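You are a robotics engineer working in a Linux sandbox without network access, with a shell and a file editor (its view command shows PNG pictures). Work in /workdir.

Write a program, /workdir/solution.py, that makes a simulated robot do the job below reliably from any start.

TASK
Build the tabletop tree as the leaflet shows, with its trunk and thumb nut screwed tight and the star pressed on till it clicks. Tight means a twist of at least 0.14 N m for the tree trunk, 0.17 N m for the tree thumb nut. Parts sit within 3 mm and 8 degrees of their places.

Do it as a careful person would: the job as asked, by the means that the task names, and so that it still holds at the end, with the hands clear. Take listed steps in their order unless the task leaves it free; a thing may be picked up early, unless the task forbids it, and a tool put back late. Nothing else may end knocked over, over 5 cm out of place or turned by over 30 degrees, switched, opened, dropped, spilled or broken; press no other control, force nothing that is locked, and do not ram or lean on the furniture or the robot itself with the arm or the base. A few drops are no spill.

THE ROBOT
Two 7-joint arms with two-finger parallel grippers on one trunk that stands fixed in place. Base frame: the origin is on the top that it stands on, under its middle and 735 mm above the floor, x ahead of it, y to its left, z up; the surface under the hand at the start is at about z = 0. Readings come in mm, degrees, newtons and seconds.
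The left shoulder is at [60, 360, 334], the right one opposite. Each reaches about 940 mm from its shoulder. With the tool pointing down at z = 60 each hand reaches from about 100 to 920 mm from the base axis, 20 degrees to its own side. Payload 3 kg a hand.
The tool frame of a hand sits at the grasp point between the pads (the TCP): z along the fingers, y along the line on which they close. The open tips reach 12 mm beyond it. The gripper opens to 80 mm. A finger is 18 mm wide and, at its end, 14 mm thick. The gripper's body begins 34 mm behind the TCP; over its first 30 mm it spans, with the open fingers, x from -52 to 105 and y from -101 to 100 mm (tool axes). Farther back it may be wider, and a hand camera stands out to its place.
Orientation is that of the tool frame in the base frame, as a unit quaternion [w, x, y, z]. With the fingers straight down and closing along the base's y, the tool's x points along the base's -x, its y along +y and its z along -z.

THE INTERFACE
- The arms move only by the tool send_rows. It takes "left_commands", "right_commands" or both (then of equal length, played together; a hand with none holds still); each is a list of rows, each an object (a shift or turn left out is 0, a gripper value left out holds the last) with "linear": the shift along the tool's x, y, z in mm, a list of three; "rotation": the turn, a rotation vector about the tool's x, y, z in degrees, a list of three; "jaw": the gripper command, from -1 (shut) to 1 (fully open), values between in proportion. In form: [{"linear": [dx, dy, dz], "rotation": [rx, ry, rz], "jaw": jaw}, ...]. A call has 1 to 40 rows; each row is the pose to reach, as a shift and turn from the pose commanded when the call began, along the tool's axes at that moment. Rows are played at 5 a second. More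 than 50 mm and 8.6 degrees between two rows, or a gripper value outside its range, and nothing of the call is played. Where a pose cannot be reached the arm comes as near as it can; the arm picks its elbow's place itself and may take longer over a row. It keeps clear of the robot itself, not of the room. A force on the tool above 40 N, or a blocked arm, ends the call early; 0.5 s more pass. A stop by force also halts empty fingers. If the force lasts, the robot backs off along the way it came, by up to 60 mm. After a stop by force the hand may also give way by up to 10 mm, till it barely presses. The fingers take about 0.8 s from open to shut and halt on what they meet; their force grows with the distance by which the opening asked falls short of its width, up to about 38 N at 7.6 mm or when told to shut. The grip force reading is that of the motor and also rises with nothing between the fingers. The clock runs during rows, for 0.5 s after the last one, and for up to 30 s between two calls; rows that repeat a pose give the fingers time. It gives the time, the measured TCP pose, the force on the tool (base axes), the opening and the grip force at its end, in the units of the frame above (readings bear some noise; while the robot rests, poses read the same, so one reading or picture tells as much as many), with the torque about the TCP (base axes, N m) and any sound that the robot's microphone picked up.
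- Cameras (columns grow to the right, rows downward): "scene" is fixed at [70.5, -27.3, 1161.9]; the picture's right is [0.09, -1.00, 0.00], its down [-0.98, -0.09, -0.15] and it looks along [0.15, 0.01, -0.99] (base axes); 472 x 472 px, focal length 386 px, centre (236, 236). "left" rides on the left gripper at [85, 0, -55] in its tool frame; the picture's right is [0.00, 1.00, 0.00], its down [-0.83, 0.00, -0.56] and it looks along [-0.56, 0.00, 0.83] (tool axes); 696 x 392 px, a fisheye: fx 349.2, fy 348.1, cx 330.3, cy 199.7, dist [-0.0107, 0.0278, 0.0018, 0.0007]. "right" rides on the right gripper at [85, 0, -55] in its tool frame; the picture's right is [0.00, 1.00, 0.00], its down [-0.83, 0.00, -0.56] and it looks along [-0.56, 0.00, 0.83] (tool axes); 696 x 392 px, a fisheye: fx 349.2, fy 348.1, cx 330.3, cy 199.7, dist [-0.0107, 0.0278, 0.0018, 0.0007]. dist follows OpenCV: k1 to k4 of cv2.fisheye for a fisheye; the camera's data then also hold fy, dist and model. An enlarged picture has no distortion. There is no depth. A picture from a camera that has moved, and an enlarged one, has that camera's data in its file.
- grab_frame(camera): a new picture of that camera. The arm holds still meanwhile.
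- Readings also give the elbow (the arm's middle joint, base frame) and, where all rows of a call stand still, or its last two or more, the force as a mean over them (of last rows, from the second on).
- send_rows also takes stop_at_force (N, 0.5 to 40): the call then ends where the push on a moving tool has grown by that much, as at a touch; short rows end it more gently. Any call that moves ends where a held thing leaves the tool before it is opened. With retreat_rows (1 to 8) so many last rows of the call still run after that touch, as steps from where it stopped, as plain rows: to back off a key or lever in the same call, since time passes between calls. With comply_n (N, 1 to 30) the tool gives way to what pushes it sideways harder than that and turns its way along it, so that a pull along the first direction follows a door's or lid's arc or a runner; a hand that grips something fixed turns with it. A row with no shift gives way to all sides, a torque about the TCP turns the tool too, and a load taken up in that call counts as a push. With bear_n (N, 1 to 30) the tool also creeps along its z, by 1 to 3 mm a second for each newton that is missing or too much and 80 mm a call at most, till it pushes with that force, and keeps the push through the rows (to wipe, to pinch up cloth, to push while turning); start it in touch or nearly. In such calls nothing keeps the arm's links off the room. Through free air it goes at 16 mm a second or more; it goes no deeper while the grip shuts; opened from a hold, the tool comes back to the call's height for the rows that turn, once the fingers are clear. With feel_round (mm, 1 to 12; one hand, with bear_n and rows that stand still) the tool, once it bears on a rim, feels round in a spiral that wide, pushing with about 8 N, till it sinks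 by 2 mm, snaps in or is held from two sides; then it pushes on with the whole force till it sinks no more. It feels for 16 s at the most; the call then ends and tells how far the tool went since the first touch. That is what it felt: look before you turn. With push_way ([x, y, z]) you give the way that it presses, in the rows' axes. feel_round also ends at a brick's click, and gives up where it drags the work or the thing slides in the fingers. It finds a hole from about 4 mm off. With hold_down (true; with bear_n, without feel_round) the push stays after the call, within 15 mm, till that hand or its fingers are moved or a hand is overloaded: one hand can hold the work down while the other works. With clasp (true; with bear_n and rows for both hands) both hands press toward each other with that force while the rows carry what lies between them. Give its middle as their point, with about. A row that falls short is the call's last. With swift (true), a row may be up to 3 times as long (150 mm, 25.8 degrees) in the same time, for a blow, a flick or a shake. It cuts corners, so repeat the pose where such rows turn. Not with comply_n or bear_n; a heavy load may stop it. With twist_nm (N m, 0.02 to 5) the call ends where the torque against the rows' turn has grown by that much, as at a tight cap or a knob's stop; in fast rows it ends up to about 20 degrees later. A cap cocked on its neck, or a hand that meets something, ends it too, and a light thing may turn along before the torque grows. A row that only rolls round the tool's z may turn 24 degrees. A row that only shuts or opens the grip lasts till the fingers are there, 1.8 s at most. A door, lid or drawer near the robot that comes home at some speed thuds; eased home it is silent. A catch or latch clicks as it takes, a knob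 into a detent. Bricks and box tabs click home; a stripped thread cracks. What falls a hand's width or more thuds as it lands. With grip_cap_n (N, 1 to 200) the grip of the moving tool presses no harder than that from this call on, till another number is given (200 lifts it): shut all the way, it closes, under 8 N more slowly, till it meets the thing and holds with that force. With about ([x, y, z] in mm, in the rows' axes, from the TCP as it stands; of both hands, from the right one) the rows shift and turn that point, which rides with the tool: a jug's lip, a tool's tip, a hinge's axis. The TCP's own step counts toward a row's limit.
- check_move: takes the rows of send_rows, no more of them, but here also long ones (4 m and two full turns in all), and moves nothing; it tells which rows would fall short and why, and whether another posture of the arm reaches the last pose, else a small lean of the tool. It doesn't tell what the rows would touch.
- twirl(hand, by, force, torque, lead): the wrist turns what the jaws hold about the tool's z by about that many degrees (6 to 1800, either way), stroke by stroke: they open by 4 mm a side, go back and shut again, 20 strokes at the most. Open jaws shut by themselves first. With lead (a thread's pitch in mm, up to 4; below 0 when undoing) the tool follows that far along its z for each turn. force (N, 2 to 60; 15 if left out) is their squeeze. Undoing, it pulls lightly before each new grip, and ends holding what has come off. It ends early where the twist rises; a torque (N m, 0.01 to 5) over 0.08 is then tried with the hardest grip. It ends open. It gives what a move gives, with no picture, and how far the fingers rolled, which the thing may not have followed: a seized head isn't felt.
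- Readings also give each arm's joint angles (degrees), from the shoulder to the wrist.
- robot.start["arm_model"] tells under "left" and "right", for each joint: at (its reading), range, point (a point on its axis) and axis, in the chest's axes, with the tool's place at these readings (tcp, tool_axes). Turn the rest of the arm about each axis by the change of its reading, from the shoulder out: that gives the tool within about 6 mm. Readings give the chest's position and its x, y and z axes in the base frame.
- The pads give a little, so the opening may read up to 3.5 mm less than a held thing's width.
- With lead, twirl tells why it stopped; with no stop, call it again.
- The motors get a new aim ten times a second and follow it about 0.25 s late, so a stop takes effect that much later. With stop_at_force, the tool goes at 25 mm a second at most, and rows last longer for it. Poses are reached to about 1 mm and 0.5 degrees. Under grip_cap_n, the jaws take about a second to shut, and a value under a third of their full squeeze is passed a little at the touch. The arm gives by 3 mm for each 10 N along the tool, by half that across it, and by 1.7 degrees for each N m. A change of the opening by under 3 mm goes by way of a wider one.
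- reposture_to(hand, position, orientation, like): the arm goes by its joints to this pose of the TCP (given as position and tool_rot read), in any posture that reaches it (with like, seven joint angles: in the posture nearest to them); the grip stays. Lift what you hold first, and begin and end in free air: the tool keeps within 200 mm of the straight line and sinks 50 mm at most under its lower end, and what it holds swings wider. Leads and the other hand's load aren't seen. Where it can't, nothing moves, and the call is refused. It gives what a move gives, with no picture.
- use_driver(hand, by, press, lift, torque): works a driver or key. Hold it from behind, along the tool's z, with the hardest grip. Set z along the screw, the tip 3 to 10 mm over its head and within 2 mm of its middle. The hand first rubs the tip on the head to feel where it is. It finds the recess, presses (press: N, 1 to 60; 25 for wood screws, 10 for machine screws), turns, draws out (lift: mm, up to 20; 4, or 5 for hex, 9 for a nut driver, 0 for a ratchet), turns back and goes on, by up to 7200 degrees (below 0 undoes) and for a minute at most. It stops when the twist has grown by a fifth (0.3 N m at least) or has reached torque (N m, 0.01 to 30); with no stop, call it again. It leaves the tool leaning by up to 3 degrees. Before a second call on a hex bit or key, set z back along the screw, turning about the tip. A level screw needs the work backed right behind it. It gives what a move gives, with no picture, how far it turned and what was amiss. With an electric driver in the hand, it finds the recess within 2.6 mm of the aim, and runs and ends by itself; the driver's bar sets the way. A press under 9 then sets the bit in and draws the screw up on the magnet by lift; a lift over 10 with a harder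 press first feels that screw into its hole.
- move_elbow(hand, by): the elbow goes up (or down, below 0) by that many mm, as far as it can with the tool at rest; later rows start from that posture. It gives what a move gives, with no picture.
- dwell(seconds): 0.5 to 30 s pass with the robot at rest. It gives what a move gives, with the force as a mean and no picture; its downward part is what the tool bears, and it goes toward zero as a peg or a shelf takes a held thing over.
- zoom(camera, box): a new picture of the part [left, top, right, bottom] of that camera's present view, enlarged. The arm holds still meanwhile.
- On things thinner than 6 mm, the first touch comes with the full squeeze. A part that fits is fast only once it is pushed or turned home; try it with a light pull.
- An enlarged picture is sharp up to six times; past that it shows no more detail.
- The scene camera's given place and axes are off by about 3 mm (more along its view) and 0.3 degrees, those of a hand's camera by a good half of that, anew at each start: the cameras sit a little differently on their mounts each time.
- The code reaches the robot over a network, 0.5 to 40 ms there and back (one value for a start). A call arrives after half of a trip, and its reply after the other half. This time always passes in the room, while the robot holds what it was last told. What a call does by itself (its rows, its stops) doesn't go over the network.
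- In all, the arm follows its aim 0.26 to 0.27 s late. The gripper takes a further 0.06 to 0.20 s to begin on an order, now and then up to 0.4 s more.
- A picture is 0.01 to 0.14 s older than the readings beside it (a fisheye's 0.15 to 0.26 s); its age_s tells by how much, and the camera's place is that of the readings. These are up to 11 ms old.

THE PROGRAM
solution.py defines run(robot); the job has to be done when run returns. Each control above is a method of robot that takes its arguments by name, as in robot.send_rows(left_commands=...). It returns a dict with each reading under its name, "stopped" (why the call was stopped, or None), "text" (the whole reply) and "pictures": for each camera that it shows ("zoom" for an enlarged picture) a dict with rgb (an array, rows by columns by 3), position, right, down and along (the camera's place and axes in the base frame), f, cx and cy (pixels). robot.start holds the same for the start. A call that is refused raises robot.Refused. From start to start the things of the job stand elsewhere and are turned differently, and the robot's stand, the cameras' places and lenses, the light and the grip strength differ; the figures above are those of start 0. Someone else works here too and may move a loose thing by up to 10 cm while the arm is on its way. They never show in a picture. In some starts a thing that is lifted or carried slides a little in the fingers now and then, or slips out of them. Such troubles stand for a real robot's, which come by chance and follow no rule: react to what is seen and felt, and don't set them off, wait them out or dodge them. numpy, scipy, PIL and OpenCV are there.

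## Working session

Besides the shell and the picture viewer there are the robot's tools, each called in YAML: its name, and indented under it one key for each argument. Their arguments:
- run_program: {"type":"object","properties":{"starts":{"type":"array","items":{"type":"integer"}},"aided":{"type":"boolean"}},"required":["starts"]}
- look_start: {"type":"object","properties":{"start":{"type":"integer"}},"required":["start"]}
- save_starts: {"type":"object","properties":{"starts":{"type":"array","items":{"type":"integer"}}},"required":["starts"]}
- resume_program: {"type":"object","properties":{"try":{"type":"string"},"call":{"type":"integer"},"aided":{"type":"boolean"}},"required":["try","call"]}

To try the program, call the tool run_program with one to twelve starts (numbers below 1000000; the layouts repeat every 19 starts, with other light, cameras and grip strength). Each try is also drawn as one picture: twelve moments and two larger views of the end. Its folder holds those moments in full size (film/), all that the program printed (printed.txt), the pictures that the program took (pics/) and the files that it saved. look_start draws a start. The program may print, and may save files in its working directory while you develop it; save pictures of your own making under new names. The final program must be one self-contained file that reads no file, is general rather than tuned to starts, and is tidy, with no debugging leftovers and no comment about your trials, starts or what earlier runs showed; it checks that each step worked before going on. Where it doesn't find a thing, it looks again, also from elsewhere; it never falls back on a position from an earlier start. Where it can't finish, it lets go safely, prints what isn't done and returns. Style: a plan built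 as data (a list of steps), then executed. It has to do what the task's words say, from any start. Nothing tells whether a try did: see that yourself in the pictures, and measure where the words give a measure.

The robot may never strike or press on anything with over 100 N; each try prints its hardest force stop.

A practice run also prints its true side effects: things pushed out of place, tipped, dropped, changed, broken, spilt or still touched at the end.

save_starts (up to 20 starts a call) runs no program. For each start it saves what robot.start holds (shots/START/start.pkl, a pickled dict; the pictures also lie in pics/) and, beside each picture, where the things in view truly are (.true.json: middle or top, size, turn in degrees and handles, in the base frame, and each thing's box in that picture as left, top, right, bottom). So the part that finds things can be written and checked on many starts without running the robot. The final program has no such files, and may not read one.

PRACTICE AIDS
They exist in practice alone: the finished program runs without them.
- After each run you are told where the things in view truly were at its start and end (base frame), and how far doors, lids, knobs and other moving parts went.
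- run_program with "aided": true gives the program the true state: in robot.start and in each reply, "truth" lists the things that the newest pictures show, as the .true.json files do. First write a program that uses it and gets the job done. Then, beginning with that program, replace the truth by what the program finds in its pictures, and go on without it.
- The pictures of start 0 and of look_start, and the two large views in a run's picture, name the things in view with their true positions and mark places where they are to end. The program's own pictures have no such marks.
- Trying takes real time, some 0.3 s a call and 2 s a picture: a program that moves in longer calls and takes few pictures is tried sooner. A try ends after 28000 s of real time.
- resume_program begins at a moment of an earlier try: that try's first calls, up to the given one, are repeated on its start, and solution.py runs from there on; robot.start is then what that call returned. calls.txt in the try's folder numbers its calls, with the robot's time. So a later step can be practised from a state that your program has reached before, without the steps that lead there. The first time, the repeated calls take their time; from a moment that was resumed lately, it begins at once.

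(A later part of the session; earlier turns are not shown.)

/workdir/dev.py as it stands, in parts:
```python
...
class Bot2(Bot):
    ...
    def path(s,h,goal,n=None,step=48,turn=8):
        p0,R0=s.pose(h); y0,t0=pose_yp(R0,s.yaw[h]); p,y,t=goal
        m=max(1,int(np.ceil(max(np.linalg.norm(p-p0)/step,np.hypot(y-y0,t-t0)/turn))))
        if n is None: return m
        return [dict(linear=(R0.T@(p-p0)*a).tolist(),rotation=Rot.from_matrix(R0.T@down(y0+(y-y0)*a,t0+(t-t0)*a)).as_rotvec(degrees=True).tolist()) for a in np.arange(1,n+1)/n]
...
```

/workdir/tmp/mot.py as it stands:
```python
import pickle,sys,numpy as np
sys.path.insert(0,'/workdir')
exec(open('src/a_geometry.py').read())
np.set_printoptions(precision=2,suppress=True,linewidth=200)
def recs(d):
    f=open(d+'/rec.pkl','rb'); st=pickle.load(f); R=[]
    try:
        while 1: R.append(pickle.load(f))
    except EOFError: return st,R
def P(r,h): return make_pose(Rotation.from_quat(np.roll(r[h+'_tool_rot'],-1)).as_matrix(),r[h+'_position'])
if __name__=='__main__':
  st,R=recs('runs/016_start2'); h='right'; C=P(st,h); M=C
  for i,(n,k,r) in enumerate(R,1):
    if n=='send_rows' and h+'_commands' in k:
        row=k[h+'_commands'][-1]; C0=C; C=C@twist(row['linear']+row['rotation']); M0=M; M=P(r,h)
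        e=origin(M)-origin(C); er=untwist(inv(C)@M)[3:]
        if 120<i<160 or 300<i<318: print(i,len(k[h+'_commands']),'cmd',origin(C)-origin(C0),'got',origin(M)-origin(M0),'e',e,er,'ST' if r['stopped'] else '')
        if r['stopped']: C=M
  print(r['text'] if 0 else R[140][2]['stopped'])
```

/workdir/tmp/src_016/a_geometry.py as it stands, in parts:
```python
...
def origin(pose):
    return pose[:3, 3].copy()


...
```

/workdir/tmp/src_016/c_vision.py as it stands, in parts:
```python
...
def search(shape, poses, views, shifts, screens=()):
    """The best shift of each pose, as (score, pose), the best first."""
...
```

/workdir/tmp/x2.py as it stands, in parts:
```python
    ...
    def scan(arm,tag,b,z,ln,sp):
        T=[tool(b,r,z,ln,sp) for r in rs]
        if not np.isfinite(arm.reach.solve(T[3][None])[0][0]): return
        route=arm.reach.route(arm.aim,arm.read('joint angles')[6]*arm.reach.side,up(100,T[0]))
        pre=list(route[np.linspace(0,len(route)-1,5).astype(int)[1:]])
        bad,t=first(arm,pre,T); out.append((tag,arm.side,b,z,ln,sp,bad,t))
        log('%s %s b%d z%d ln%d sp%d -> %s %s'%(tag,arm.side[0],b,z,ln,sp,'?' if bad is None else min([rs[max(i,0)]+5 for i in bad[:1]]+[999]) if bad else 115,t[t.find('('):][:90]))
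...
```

```bash
cd /workdir; cat > tmp/L.sh <<'E'
#!/bin/bash
# L.sh run from to [width]: call lines without zoom/dwell
awk -v a=$2 -v b=$3 '{ if ($3 ~ /^#/) { n=substr($3,2)+0 } } n>=a && n<=b' /workdir/runs/$1/log.txt | grep -v -e zoom -e dwell | cut -c12- | sed -e 's/send_ //' -e 's/  */ /g' -e 's/, /,/g' -e 's/stop_=/s/' -e 's/ (\(left\|right\) hand)//' -e 's/the torque against.*/TWIST/' -e 's/ q\[[^]]*,\([-0-9]*\)\]/ j\1/' | cut -c1-${4:-130}
E
chmod +x tmp/L.sh; tmp/L.sh 017_start7 36 100 | grep -v 'n2 p\|n1[0-9] p'; grep TROUBLE runs/017_start7/log.txt | head -3
```

```text
 #36 r n3 p[286.7,-171.9,44.2] F[0.4,-0.4,0.5] Tz0.02 gap22.9 j-1 
take [cpu 2.2] bead
 #38 r n8 s4 p[511.5,68.8,30.5] F[0.5,0.3,0.3] Tz0.01 gap22.9 j36 
 #39 r n15 s2.5 p[511.5,69.8,23.9] F[-0.3,-0.4,0.9] Tz-0.01 gap22.9 j36 ST 9: FORCE
 #40 r n1 p[510.2,70.8,24.2] F[0.3,-0.7,0.0] Tz0.06 gap37.0 j36 
improve [cpu 0.5] trunk: take right c0.0 hold[ -0. 0. 183. 0. 0. 0.] w6 at[ 541.3 -240.2 9. ] short0 / put None
 #42 r n1 p[510.7,71.6,67.8] F[0.6,-0.3,-0.3] Tz0.01 gap79.8 j37 
 #46 r n3 p[577.3,-279.0,193.5] F[0.4,0.4,-0.2] Tz0.03 gap79.8 j9 
sight [cpu 1.9] trunk [ 540.1 -240.1 108.2] y-6.0 err [ 0.1 -0.1 0.2] yaw 84.0 tilt 0.1/0 like [0.61,0.62,0.62]
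 #49 r n8 p[537.3,-238.6,235.4] F[-0.6,-0.2,-1.3] Tz0.03 gap20.1 j20 
 #50 r n7 s4 p[541.1,-239.8,210.0] F[-1.5,-0.2,0.5] Tz-0.01 gap20.1 j20 
 #51 r n9 s3 p[540.7,-239.4,192.9] F[0.9,0.2,0.3] Tz-0.01 gap20.1 j20 
 #52 r n1 p[540.5,-239.3,192.6] F[0.4,-0.5,-0.3] Tz0.01 gap4.9 j21 
 #53 r n3 p[540.6,-239.6,213.3] F[0.1,-0.1,-0.8] Tz0.03 gap4.9 j20 
take [cpu 2.5] trunk
 #54 r n8 p[423.7,-149.3,262.0] F[0.2,0.1,-1.3] Tz0.00 gap4.9 j26 
 #57 r n3 p[422.9,-69.3,263.3] F[0.6,-0.7,-0.3] Tz0.04 gap4.9 j35 
sight_tip [cpu 0.9] base [ 420.8 -109.9 21.8] y0.0 err [ 0.8 0.1 -5.2] yaw -90.0 tilt 0.0/0 tyaw -90.0 agr [0.78,0.71] trunk err [
sight_held [cpu 0.4] change [ 0.3 0. -0.1 -0. -0.1 0. ] err [ 0.9 -0.2 0.9] yaw 83.3 tilt 0.3/0 agr [0.79,0.77]
 #61 r n5 p[420.0,-110.6,237.5] F[0.3,-0.7,0.1] Tz-0.01 gap4.9 j31 
 #63 r n10 s3.5 p[421.1,-111.2,223.1] F[0.6,0.8,-1.2] Tz0.05 gap4.9 j31 
enter [cpu 1.9] right c0.0 hold[ 0.1 0. 183. 0. -0.1 -0. ] w6 at[ 420.8 -109.9 34.8] short0 peck [0. 0. 0.]
 #64 r n9 s4 p[420.6,-110.3,221.9] F[0.0,-0.1,0.5] Tz-0.02 gap4.9 j32 ST 5: FORCE
 #65 r n8 s4 p[420.6,-110.5,221.9] F[-0.2,0.3,0.3] Tz-0.02 gap4.9 j32 ST 3: FORCE
 #66 r n1 p[420.2,-111.3,221.8] F[0.7,-0.6,0.0] Tz0.00 gap12.8 j32 
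 #69 r n1 p[421.0,-110.5,222.4] F[-1.1,0.0,-0.3] Tz0.01 gap4.7 j-194 
 #70 r n37 bear_=5 twist=0.07 p[421.6,-110.6,221.8] F[-1.9,2.9,5.1] Tz0.01 gap4.7 j102 
 #71 r n1 p[421.5,-110.5,221.7] F[-0.6,0.1,0.5] Tz0.05 gap13.2 j102 
 #74 r n1 p[421.1,-111.3,219.7] F[-1.3,0.9,0.2] Tz-0.02 gap5.1 j-192 
 #75 r n37 bear_=5 twist=0.07 p[422.6,-111.1,218.9] F[1.2,0.2,4.4] Tz0.00 gap5.1 j103 
 #76 r n1 p[422.8,-111.1,218.8] F[0.0,-0.2,0.4] Tz0.02 gap13.1 j103 
 #79 r n1 p[419.7,-110.7,218.9] F[1.0,-0.6,1.3] Tz-0.01 gap5.1 j-193 
 #80 r n37 bear_=5 twist=0.07 p[418.4,-111.3,219.4] F[-2.3,-4.5,6.5] Tz-0.02 gap5.1 j103 
 #81 r n1 p[417.2,-111.7,219.1] F[-1.1,0.4,-0.5] Tz0.00 gap13.0 j103 
 #84 r n1 p[423.5,-108.9,219.1] F[1.0,1.3,0.7] Tz0.02 gap0.0 j-193 
PRINT trunk: the fingers shut to 0.0 mm,not on 6 mm
 #85 r n3 p[423.8,-108.2,280.6] F[-0.1,-0.3,0.0] Tz-0.01 gap0.0 j-193 
 #86 r n4 p[424.7,-104.9,398.4] F[0.0,0.2,-1.3] Tz0.02 gap0.0 j-192 
 #87 repos r n0 p[330.3,-400.1,699.7] F[0.3,0.6,0.9] Tz-0.01 gap0.0 j-5 
 #92 l n7 p[301.7,228.3,435.8] F[-0.1,-0.3,0.0] Tz-0.03 gap79.9 j16 
 #96 repos l n0 p[329.9,400.2,700.3] F[-0.4,0.2,0.6] Tz-0.04 gap79.9 j-5 
```

```bash
cd /workdir; tmp/L.sh 017_start2 43 102 110| grep -v 'n1[0-9] p'; tmp/L.sh 017_start11 38 75 100| grep -e bear -e gap0 -e sight; grep 'twist \[' runs/017_start13/log.txt;  tmp/L.sh 017_start13 43 112 110| grep bear
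```

```text
sight_tip [cpu 1.0] base [419.9 39.7 22.8] y0.0 err [-0.1 -0.3 -4.2] yaw -90.0 tilt 0.0/0 tyaw -90.0 agr [0.77
sight_held [cpu 0.4] change [-0.3 0. 0.3 0. 0.3 0. ] err [-0.5 -0.6 1.2] yaw 83.0 tilt 0.1/0 agr [0.82,0.74]
 #45 l n5 p[419.6,40.8,235.9] F[0.7,-0.2,0.0] Tz0.02 gap4.7 j40 
 #46 l n2 p[420.0,39.2,231.8] F[0.0,-0.6,-1.1] Tz-0.01 gap4.7 j40 
 #47 l n10 s3.5 p[419.5,40.5,224.7] F[-0.4,-0.6,-0.6] Tz0.02 gap4.7 j41 
enter [cpu 2.2] left c0.0 hold[ 0.9 0. 183.2 -0. 0.3 -0. ] w6 at[419.9 39.7 35.8] short0 peck [0. 0. 0.]
 #48 l n9 s4 p[420.2,40.3,222.1] F[1.4,0.6,0.0] Tz0.01 gap4.7 j41 ST 5: FORCE
 #49 l n7 s4 p[420.3,40.2,222.0] F[0.3,1.3,0.2] Tz-0.02 gap4.7 j41 ST 4: FORCE
 #50 l n1 p[419.2,39.8,222.2] F[0.5,0.5,-0.3] Tz0.02 gap12.9 j41 
 #51 l n2 p[419.1,39.9,223.6] F[-1.2,-1.1,0.2] Tz0.03 gap12.9 j40 
 #52 l n3 p[418.5,40.0,223.5] F[0.4,-0.2,-1.2] Tz-0.01 gap12.9 j108 
 #53 l n1 p[418.8,40.0,223.4] F[1.7,-1.4,-0.7] Tz0.01 gap5.0 j108 
 #54 l n38 bear_=5 twist=0.07 p[419.5,39.9,222.5] F[1.3,-1.6,3.6] Tz0.00 gap5.0 j-197 
 #55 l n1 p[419.7,39.8,222.3] F[-0.5,0.2,0.3] Tz-0.01 gap13.1 j-197 
 #56 l n2 p[418.0,40.5,219.9] F[-0.8,-0.5,-0.8] Tz0.00 gap13.1 j-197 
 #58 l n1 p[418.7,40.2,220.3] F[0.5,-0.1,-0.8] Tz0.03 gap5.2 j107 
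 #59 l n38 bear_=5 twist=0.07 p[418.9,40.0,219.3] F[0.9,-0.2,4.4] Tz-0.02 gap5.2 j-197 
 #60 l n1 p[419.0,40.1,219.3] F[0.1,0.2,-0.8] Tz0.03 gap13.3 j-197 
 #61 l n2 p[419.2,40.1,219.2] F[0.5,1.0,-0.2] Tz0.01 gap13.3 j-197 
 #63 l n1 p[418.0,40.2,219.2] F[0.3,-0.5,0.2] Tz0.01 gap5.0 j107 
 #64 l n38 bear_=5 twist=0.07 p[418.5,39.6,218.0] F[-0.1,0.8,4.5] Tz-0.02 gap5.0 j-197 
 #65 l n1 p[418.4,39.7,217.9] F[-0.2,0.8,0.1] Tz0.02 gap12.9 j-197 
 #66 l n2 p[418.5,39.6,219.0] F[-0.6,-0.3,0.4] Tz-0.01 gap12.9 j-197 
 #68 l n1 p[419.2,40.8,218.7] F[-1.0,0.6,0.2] Tz-0.01 gap5.1 j106 
 #69 l n38 bear_=5 twist=0.07 p[419.5,40.3,218.3] F[-0.9,-0.7,1.2] Tz0.03 gap5.1 j-67 ST 24: the torque grew b
 #70 l n1 p[419.4,40.2,218.2] F[0.6,-0.3,-0.3] Tz0.02 gap13.1 j-67 
 #71 l n2 p[419.6,40.2,221.0] F[-0.7,0.2,-0.1] Tz0.02 gap13.1 j-67 
 #72 l n8 p[419.5,40.4,221.1] F[0.2,0.7,-0.1] Tz-0.01 gap13.1 j108 
 #73 l n1 p[419.5,40.4,221.1] F[-0.2,0.6,-0.3] Tz0.04 gap5.0 j108 
 #74 l n38 bear_=5 twist=0.07 p[419.2,39.5,219.4] F[-0.4,-0.9,4.3] Tz0.03 gap5.0 j-197 
 #75 l n1 p[419.0,39.4,219.3] F[0.2,0.5,0.2] Tz-0.01 gap12.7 j-197 
 #76 l n2 p[419.9,41.8,218.4] F[0.2,0.0,0.0] Tz-0.02 gap12.7 j-197 
 #78 l n1 p[419.8,41.8,218.4] F[-0.8,0.4,-0.4] Tz0.01 gap5.1 j106 
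 #79 l n37 bear_=5 twist=0.07 p[421.4,42.9,217.2] F[-1.6,2.6,1.0] Tz0.02 gap5.0 j-176 ST 36: the torque grew b
 #80 l n1 p[421.4,42.9,217.1] F[0.2,0.3,0.7] Tz-0.03 gap13.1 j-176 
 #81 l n2 p[418.4,39.2,220.9] F[0.6,0.6,-0.7] Tz-0.02 gap13.3 j-175 
 #83 l n1 p[418.8,39.8,221.0] F[1.0,-0.5,-0.2] Tz-0.01 gap4.9 j106 
 #84 l n38 bear_=5 twist=0.07 p[418.8,39.8,220.8] F[0.4,0.8,0.8] Tz0.07 gap4.9 j97 ST 3: the torque grew by th
 #85 l n1 p[418.8,39.8,220.8] F[-0.8,0.7,0.2] Tz0.00 gap13.0 j97 
 #86 l n2 p[418.8,39.8,220.8] F[0.1,0.3,0.8] Tz-0.02 gap13.0 j97 
 #87 l n1 p[418.7,39.7,220.7] F[0.6,-0.7,0.0] Tz-0.01 gap13.0 j107 
 #88 l n22 p[438.2,38.7,269.7] F[0.3,0.5,-0.7] Tz0.04 gap49.9 j-75 
 #90 l n16 s4 p[450.9,37.6,58.7] F[0.6,0.0,0.0] Tz-0.01 gap49.9 j-168 
 #91 l n12 s3 p[426.3,40.8,56.4] F[0.6,-0.1,1.1] Tz0.00 gap49.9 j-168 
 #92 l n2 p[426.6,40.1,58.2] F[-0.1,-0.7,-0.6] Tz0.04 gap49.9 j-168 
 #93 l n1 p[426.8,40.5,58.1] F[-0.6,2.4,0.0] Tz-0.03 gap26.7 j-168 
 #94 l n24 bear_=8 twist=0.24000000000000002 p[426.9,37.7,57.8] F[-0.5,-0.2,0.9] Tz0.00 gap26.7 j-177 ST 23: t
 #95 l n4 bear_=8 p[426.9,37.6,57.7] F[-2.3,2.1,9.0] Tz0.28 gap26.7 j-177 
twist [cpu 0.0] 0.221
 #100 l n1 p[426.5,37.2,54.5] F[-0.2,0.6,0.5] Tz0.02 gap40.8 j-177 
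 #101 l n2 p[448.1,27.9,56.3] F[-0.1,-0.8,-1.2] Tz0.01 gap40.8 j-177 
carry_out [cpu 32.5] True
STEP 1 collar (after call 101)
improve [cpu 0.7] collar: take left c9.9 hold[ 3.9 0. 16.6 0. 36. 0. ] w54 at[540.5 170. 9. ] short0 / put Non
 #102 l n1 p[447.9,27.9,56.2] F[0.5,-0.4,-0.1] Tz-0.02 gap79.9 j-177 
sight_tip [cpu 0.9] base [420.9 -59.8 22.4] y0.0 err [ 0.9 0.2 -4.6] yaw -90.0 tilt 0.0/0 tyaw -90.0
sight_held [cpu 0.3] change [-0.1 0. 0.2 -0. 0.2 0. ] err [ 0.4 -0.5 0.3] yaw 87.2 tilt 0.4/0 agr [0
 #53 r n37 bear_=5 twist=0.07 p[422.4,-58.1,224.0] F[-0.2,2.1,3.2] Tz0.00 gap5.0 j106 
 #58 r n37 bear_=5 twist=0.07 p[422.0,-60.6,224.3] F[2.1,-2.8,3.3] Tz0.01 gap5.1 j106 
 #62 r n1 p[420.4,-59.1,225.0] F[-0.7,-4.9,12.5] Tz-0.04 gap0.0 j-196 
 #63 r n3 p[418.7,-59.4,279.0] F[-0.6,-0.5,-0.6] Tz0.03 gap0.0 j-197 
 #64 r n4 p[420.2,-58.5,399.1] F[0.8,-0.2,-0.3] Tz0.00 gap0.0 j-198 
 #65 repos r n0 p[330.0,-400.4,699.8] F[-0.3,0.7,0.1] Tz-0.03 gap0.0 j-5 
 402   206 twist [cpu 0.0] 0.302
 #53 r n37 bear_=5 twist=0.07 p[420.0,-59.4,222.5] F[-0.8,-1.9,5.6] Tz0.01 gap4.7 j106 
 #58 r n38 bear_=5 twist=0.07 p[420.7,-59.8,219.9] F[-0.8,1.6,3.4] Tz-0.01 gap4.9 j107 
 #63 r n37 bear_=5 twist=0.07 p[421.3,-60.4,218.0] F[2.1,-1.0,6.6] Tz0.01 gap5.1 j107 
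 #68 r n38 bear_=5 twist=0.07 p[420.7,-59.1,218.1] F[0.5,1.1,0.1] Tz-0.01 gap5.0 j-30 ST 23: the torque grew b
 #73 r n38 bear_=5 twist=0.07 p[421.3,-59.8,220.3] F[0.1,-0.1,0.1] Tz0.03 gap4.6 j-192 ST 2: the torque grew b
 #86 l n24 bear_=8 twist=0.24000000000000002 p[428.0,-61.1,58.0] F[-2.5,3.1,9.6] Tz0.20 gap26.5 j-165 
 #98 r n24 bear_=8 twist=0.24000000000000002 p[427.1,-61.3,57.4] F[0.7,0.3,0.8] Tz-0.10 gap26.7 j-169 ST 8: th
 #99 r n4 bear_=8 p[427.1,-61.3,57.3] F[-1.3,0.2,6.7] Tz0.44 gap26.7 j-169 
```

```bash
cd /workdir; cat > tmp/mot2.py <<'E'
import sys; sys.path.insert(0,'/workdir/tmp')
from mot import *
st,R=recs(sys.argv[1]); h=sys.argv[2]; M=P(st,h)
for i,(n,k,r) in enumerate(R,1):
    if n=='send_rows' and h+'_commands' in k:
        row=k[h+'_commands'][-1]; lin=M[:3,:3]@row.get('linear',[0,0,0]); M0=M; M=P(r,h)
        if int(sys.argv[3])<=i<=int(sys.argv[4]): print(i,'cmd',lin.round(1),np.round(row['rotation'],1),'got',(origin(M)-origin(M0)).round(1),'at',origin(M),'z',M[:2,2].round(3)*57,'F',r[h+'_wrist_force'],r[h+'_finger_gap'])
E
python3 tmp/mot2.py runs/017_start7 right 74 84; python3 tmp/mot2.py runs/017_start11 right 46 62
```

```text
74 cmd [0. 0. 0.] [0. 0. 0.] got [-0.3  0.1 -0.1] at [ 421.1 -111.3  219.7] z [-0.23 -0.11] F [-1.3, 0.9, 0.2] 5.1
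75 cmd [0. 0. 0.] [  0.    0.  299.5] got [ 1.5  0.2 -0.8] at [ 422.6 -111.1  218.9] z [0.17 0.  ] F [1.2, 0.2, 4.4] 5.1
76 cmd [0. 0. 0.] [0. 0. 0.] got [ 0.2  0.  -0.1] at [ 422.8 -111.1  218.8] z [0.17 0.  ] F [0.0, -0.2, 0.4] 13.1
77 cmd [-1.6  0.7  2.7] [ 0.1 -0.  -0. ] got [-3.   0.4 -0.2] at [ 419.8 -110.7  218.6] z [0.17 0.  ] F [0.1, 0.2, 0.6] 13.1
78 cmd [0. 0. 0.] [   0.     0.  -299.7] got [-0.4  0.3  0.3] at [ 419.4 -110.4  218.9] z [-0.23 -0.11] F [0.0, -0.5, 0.1] 13.1
79 cmd [0. 0. 0.] [0. 0. 0.] got [ 0.3 -0.3  0. ] at [ 419.7 -110.7  218.9] z [-0.   -0.23] F [1.0, -0.6, 1.3] 5.1
80 cmd [0. 0. 0.] [  0.    0.  299.6] got [-1.3 -0.6  0.5] at [ 418.4 -111.3  219.4] z [-0.23 -0.51] F [-2.3, -4.5, 6.5] 5.1
81 cmd [0. 0. 0.] [0. 0. 0.] got [-1.2 -0.4 -0.3] at [ 417.2 -111.7  219.1] z [-0.4  -0.57] F [-1.1, 0.4, -0.5] 13.0
82 cmd [3.7 1.3 1.7] [-0.6  0.4 -0. ] got [5.7 2.4 0.5] at [ 422.9 -109.3  219.6] z [-0.06  0.34] F [-1.5, -0.2, -0.2] 13.1
83 cmd [0. 0. 0.] [   0.     0.  -299.4] got [ 0.8  0.5 -0.5] at [ 423.7 -108.8  219.1] z [0.17 0.46] F [-0.2, 0.6, 0.1] 13.0
84 cmd [0. 0. 0.] [0. 0. 0.] got [-0.2 -0.1  0. ] at [ 423.5 -108.9  219.1] z [0.11 0.57] F [1.0, 1.3, 0.7] 0.0
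46 cmd [-0.3 -0.  -7.6] [ 0.  -0.   0.1] got [-0.4 -0.3 -9.2] at [422.2 -60.  222.1] z [-0.34  0.11] F [-1.2, 1.1, -0.8] 4.9
47 cmd [-0.1  0.1 -7.6] [ 0.  -0.   0.1] got [-0.2  0.9  0.3] at [422.  -59.1 222.4] z [-0.34  0.11] F [-1.9, -0.3, -0.4] 4.9
48 cmd [-0.2 -0.7 -7. ] [ 0.1 -0.1  0.2] got [-0.3  0.  -0.1] at [421.7 -59.1 222.3] z [-0.23  0.  ] F [-1.2, -0.6, 0.8] 4.9
49 cmd [0. 0. 0.] [0. 0. 0.] got [ 1.1 -0.1 -0.1] at [422.8 -59.2 222.2] z [-0.23  0.  ] F [0.5, 0.1, 1.0] 12.8
50 cmd [-1.2 -0.3  1.5] [-0.  -0.2  0. ] got [-1.5 -0.3  1.4] at [421.3 -59.5 223.6] z [-0.23  0.  ] F [0.3, 0.5, -0.6] 12.8
51 cmd [0. 0. 0.] [   0.    0. -235.] got [0.2 0.3 0.4] at [421.5 -59.2 224. ] z [0. 0.] F [0.1, -0.3, -0.3] 12.8
52 cmd [0. 0. 0.] [0. 0. 0.] got [-0.3  0.2 -0.1] at [421.2 -59.  223.9] z [0. 0.] F [-1.2, 1.4, 0.2] 4.9
53 cmd [0. 0. 0.] [  0.    0.  303.2] got [1.2 0.9 0.1] at [422.4 -58.1 224. ] z [0.06 0.11] F [-0.2, 2.1, 3.2] 5.0
54 cmd [0. 0. 0.] [0. 0. 0.] got [ 0.1  0.2 -0.1] at [422.5 -57.9 223.9] z [ 0.11 -0.06] F [-0.4, 0.3, -0.2] 13.0
55 cmd [-1.2 -1.4 -1.1] [0.1 0.1 0. ] got [-2.3 -2.8 -3.1] at [420.2 -60.7 220.8] z [ 0.11 -0.06] F [0.7, -0.4, 0.0] 13.1
56 cmd [0. 0. 0.] [   0.     0.  -303.3] got [ 0.8  0.2 -0.4] at [421.  -60.5 220.4] z [-0.11 -0.06] F [0.8, -0.2, 0.7] 13.0
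57 cmd [0. 0. 0.] [0. 0. 0.] got [-0.4  0.3 -0.1] at [420.6 -60.2 220.3] z [-0.11 -0.06] F [-0.5, 0.9, 0.4] 5.1
58 cmd [0. 0. 0.] [  0.    0.  303.2] got [ 1.4 -0.4  4. ] at [422.  -60.6 224.3] z [ 0.17 -0.11] F [2.1, -2.8, 3.3] 5.1
59 cmd [0. 0. 0.] [0. 0. 0.] got [ 0.3 -0.3 -0.1] at [422.3 -60.9 224.2] z [0.17 0.06] F [-1.1, 0.7, -1.2] 12.9
60 cmd [-1.2  1.4 -2.2] [0.2 0.  0. ] got [-2.4  2.  -4.3] at [419.9 -58.9 219.9] z [-0.23  0.06] F [-0.6, -0.8, 0.3] 12.9
61 cmd [0. 0. 0.] [   0.     0.  -303.2] got [0.5 0.  4.9] at [420.4 -58.9 224.8] z [-0.06  0.11] F [-2.3, -4.2, 11.7] 12.9
62 cmd [0. 0. 0.] [0. 0. 0.] got [ 0.  -0.2  0.2] at [420.4 -59.1 225. ] z [0.46 0.34] F [-0.7, -4.9, 12.5] 0.0
```

```bash
cd /workdir; ls runs/017_start11/film; grep -n -e '#58 ' -e '#61 ' -e '#62 ' runs/017_start11/log.txt | cut -c1-250; python3 - <<'E'
import sys; sys.path.insert(0,'/workdir/tmp')
from mot import *
st,R=recs('runs/017_start11')
for i in (53,58,61,62): print(i,R[i-1][2]['right_ft_torque'],R[i-1][2]['right_elbow'],R[i-1][2]['right_joint angles'])
for i,(n,k,r) in enumerate(R,1):
    if n=='zoom' and 40<i<80:
        for t in r.get('truth') or []:
            if t['name'] in('tree trunk','round log base'): print(i,t['name'],t['centre'],t['yaw'],t['tilt'])
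E
grep -v '#' runs/017_start0/log.txt | cut -c12-150 | head -3
```

```text
00_0s.png
01_45s.png
02_66s.png
03_91s.png
04_123s.png
05_152s.png
06_223s.png
07_285s.png
08_368s.png
09_462s.png
10_555s.png
11_656s.png
68: 237   108   #58 send_ r n37 bear_=5 twist=0.07 p[422.0, -60.6, 224.3] F[2.1, -2.8, 3.3] Tz0.01 gap5.1 q[141, 2, 43, 106] 
71: 250   114   #61 send_ r n14  p[420.4, -58.9, 224.8] F[-2.3, -4.2, 11.7] Tz-0.05 gap12.9 q[141, 2, 43, -197] 
72: 253   115   #62 send_ r n1  p[420.4, -59.1, 225.0] F[-0.7, -4.9, 12.5] Tz-0.04 gap0.0 q[142, 1, 43, -196] 
53 [-0.09, -0.12, 0.0] [97.6, -314.0, 655.6] [15.2, -4.3, 24.7, 140.8, 2.6, 43.0, 106.4]
58 [-0.05, -0.03, 0.01] [100.0, -312.5, 655.1] [15.8, -4.7, 23.9, 141.2, 2.5, 43.0, 106.3]
61 [-0.06, -0.12, -0.05] [103.9, -319.6, 656.5] [27.8, -4.4, 12.1, 141.1, 1.5, 43.1, -196.6]
62 [-0.03, -0.09, -0.04] [100.2, -318.6, 657.5] [27.8, -4.6, 12.1, 141.5, 1.3, 42.6, -196.1]
42 tree trunk [421.0, -21.0, 179.0] -87.0 0
42 round log base [420.0, -60.0, 27.0] -90.0 0
43 tree trunk [421.0, -21.0, 179.0] -87.0 0
43 round log base [420.0, -60.0, 27.0] -90.0 0
68 tree trunk [427.0, -74.0, 136.0] 171.0 0
69 tree trunk [427.0, -74.0, 136.0] 171.0 0
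72 tree trunk [427.0, -74.0, 136.0] 171.0 0
73 tree trunk [427.0, -74.0, 136.0] 171.0 0
77 tree trunk [427.0, -74.0, 136.0] 171.0 0
78 tree trunk [427.0, -74.0, 136.0] 171.0 0
elbow [ -46.1 -366.   643.4] [  0.7 -33.8  -4.2  93.4  -3.  120.1  -4.3]
park l b0 z24 ln0 sp0 -> 210 (row 18: the arm would meet the robot's body; short by 7.0 mm and 0.0 degrees; no clear po
park l b0 z24 ln0 sp-45 -> 165 (row 27: the arm would meet the robot's body; short by 8.0 mm and 0.0 degrees; no clear po
```

```bash
cd /workdir; cat > tmp/sc.py <<'E'
import pickle,re,numpy as np,collections
out=pickle.load(open('runs/017_start0/scan.pkl','rb')); rs=np.arange(270,110,-5)
T=collections.defaultdict(dict)
for tag,side,b,z,ln,sp,bad,t in out:
    ok=[r for i,r in enumerate(rs) if bad is not None and i not in bad]
    why=re.search(r'\(row \d+: ([^;]*)',t); w=why.group(1) if why else ''
    c='b' if 'body' in w else 'a' if 'other arm' in w else 'j' if 'joint' in w else 's' if 'stretch' in w else '-' if not w else '?'
    T[tag,b,z,ln][sp]='%s%s'%(min(ok) if ok else '---',c)
for k,v in T.items(): print(k,' '.join('%d:%s'%i for i in sorted(v.items())))
E
python3 tmp/sc.py
```

```text
('park', 0, 24, 0) -135:170b -90:205b -45:165b 0:210b 135:170b 180:155b
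('park', 0, 24, 15) -135:155b -90:190b -45:150b 0:190b 135:145b 180:140b
('park', 40, 24, 0) -135:170b -90:210b -45:170b 90:205b 135:180b 180:160b
('park', 40, 24, 15) -135:155b -90:190b -45:155b 0:195b 90:195b 135:155b 180:145b
('park', 40, 24, 30) -135:145b -90:170b -45:145b 0:165b 135:145b 180:130b
('park', 40, 24, 45) -135:140b -90:155b -45:140b 0:140b 45:140b 135:140b 180:115-
('park', 80, 24, 0) -135:170b -90:210b 45:175b 90:205b 135:180b 180:160a
('park', 80, 24, 15) -135:155b -90:190b 45:155b 90:190b 135:155b 180:145b
('park', 0, 50, 0) -135:170b -90:205b -45:165a 0:210b 180:155b
('park', 0, 50, 15) -135:155b -90:190b -45:150b 0:190b 180:140b
('own', -25, 24, 15) -90:185b -60:175j -30:175j 0:185b 30:175j 60:175j 90:185b 180:210j
('own', -25, 24, 30) -90:170j -60:145b -30:145b 0:160b 30:140b 60:155b 90:165b 180:150j
('own', -25, 24, 45) -90:145b -60:140b -30:125b 0:130b 30:125b 60:145b 90:145b 180:115-
('own', -25, 24, 60) -90:135b -60:130b -30:115- 0:115- 30:120b 60:135b 90:135b 180:115-
('own', 0, 24, 15) -90:190b -60:175j -30:175j 0:190b 30:175j 60:175j 90:190b 180:---b
('own', 0, 24, 30) -90:170b -60:150b -30:150b 0:170j 30:145b 60:155b 90:170b 180:165b
('own', 0, 24, 45) -90:150b -60:145b -30:125b 0:135b 30:130b 60:145b 90:150b 180:115j
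('own', 0, 24, 60) -90:140b -60:135b -30:120b 0:115- 30:125b 60:140b 90:140b 180:115-
('own', 40, 24, 15) -90:190b -60:180j -30:175j 0:195b 30:175j 60:180j 90:190b 180:---b
('own', 40, 24, 30) -90:170b -60:165b -30:150b 0:170b 30:150b 60:160b 90:170j 180:---j
('own', 40, 24, 45) -90:155b -60:150b -30:130b 0:140b 30:130b 60:150b 90:155b 180:---j
('own', 40, 24, 60) -90:145b -60:140b -30:125b 0:115- 30:125b 60:140b 90:145b 180:115j
('own', 80, 24, 30) -90:170b -60:165b -30:165b 0:165b 30:150b 60:165b 90:170j 180:---b
('own', 80, 24, 45) -90:150b -60:150b -30:130b 0:135b 30:125b 60:145b 90:150b 180:---b
('own', 80, 24, 60) -90:145b -60:140b -30:---b 0:115b 30:125b 60:140b 90:145b 180:---j
```

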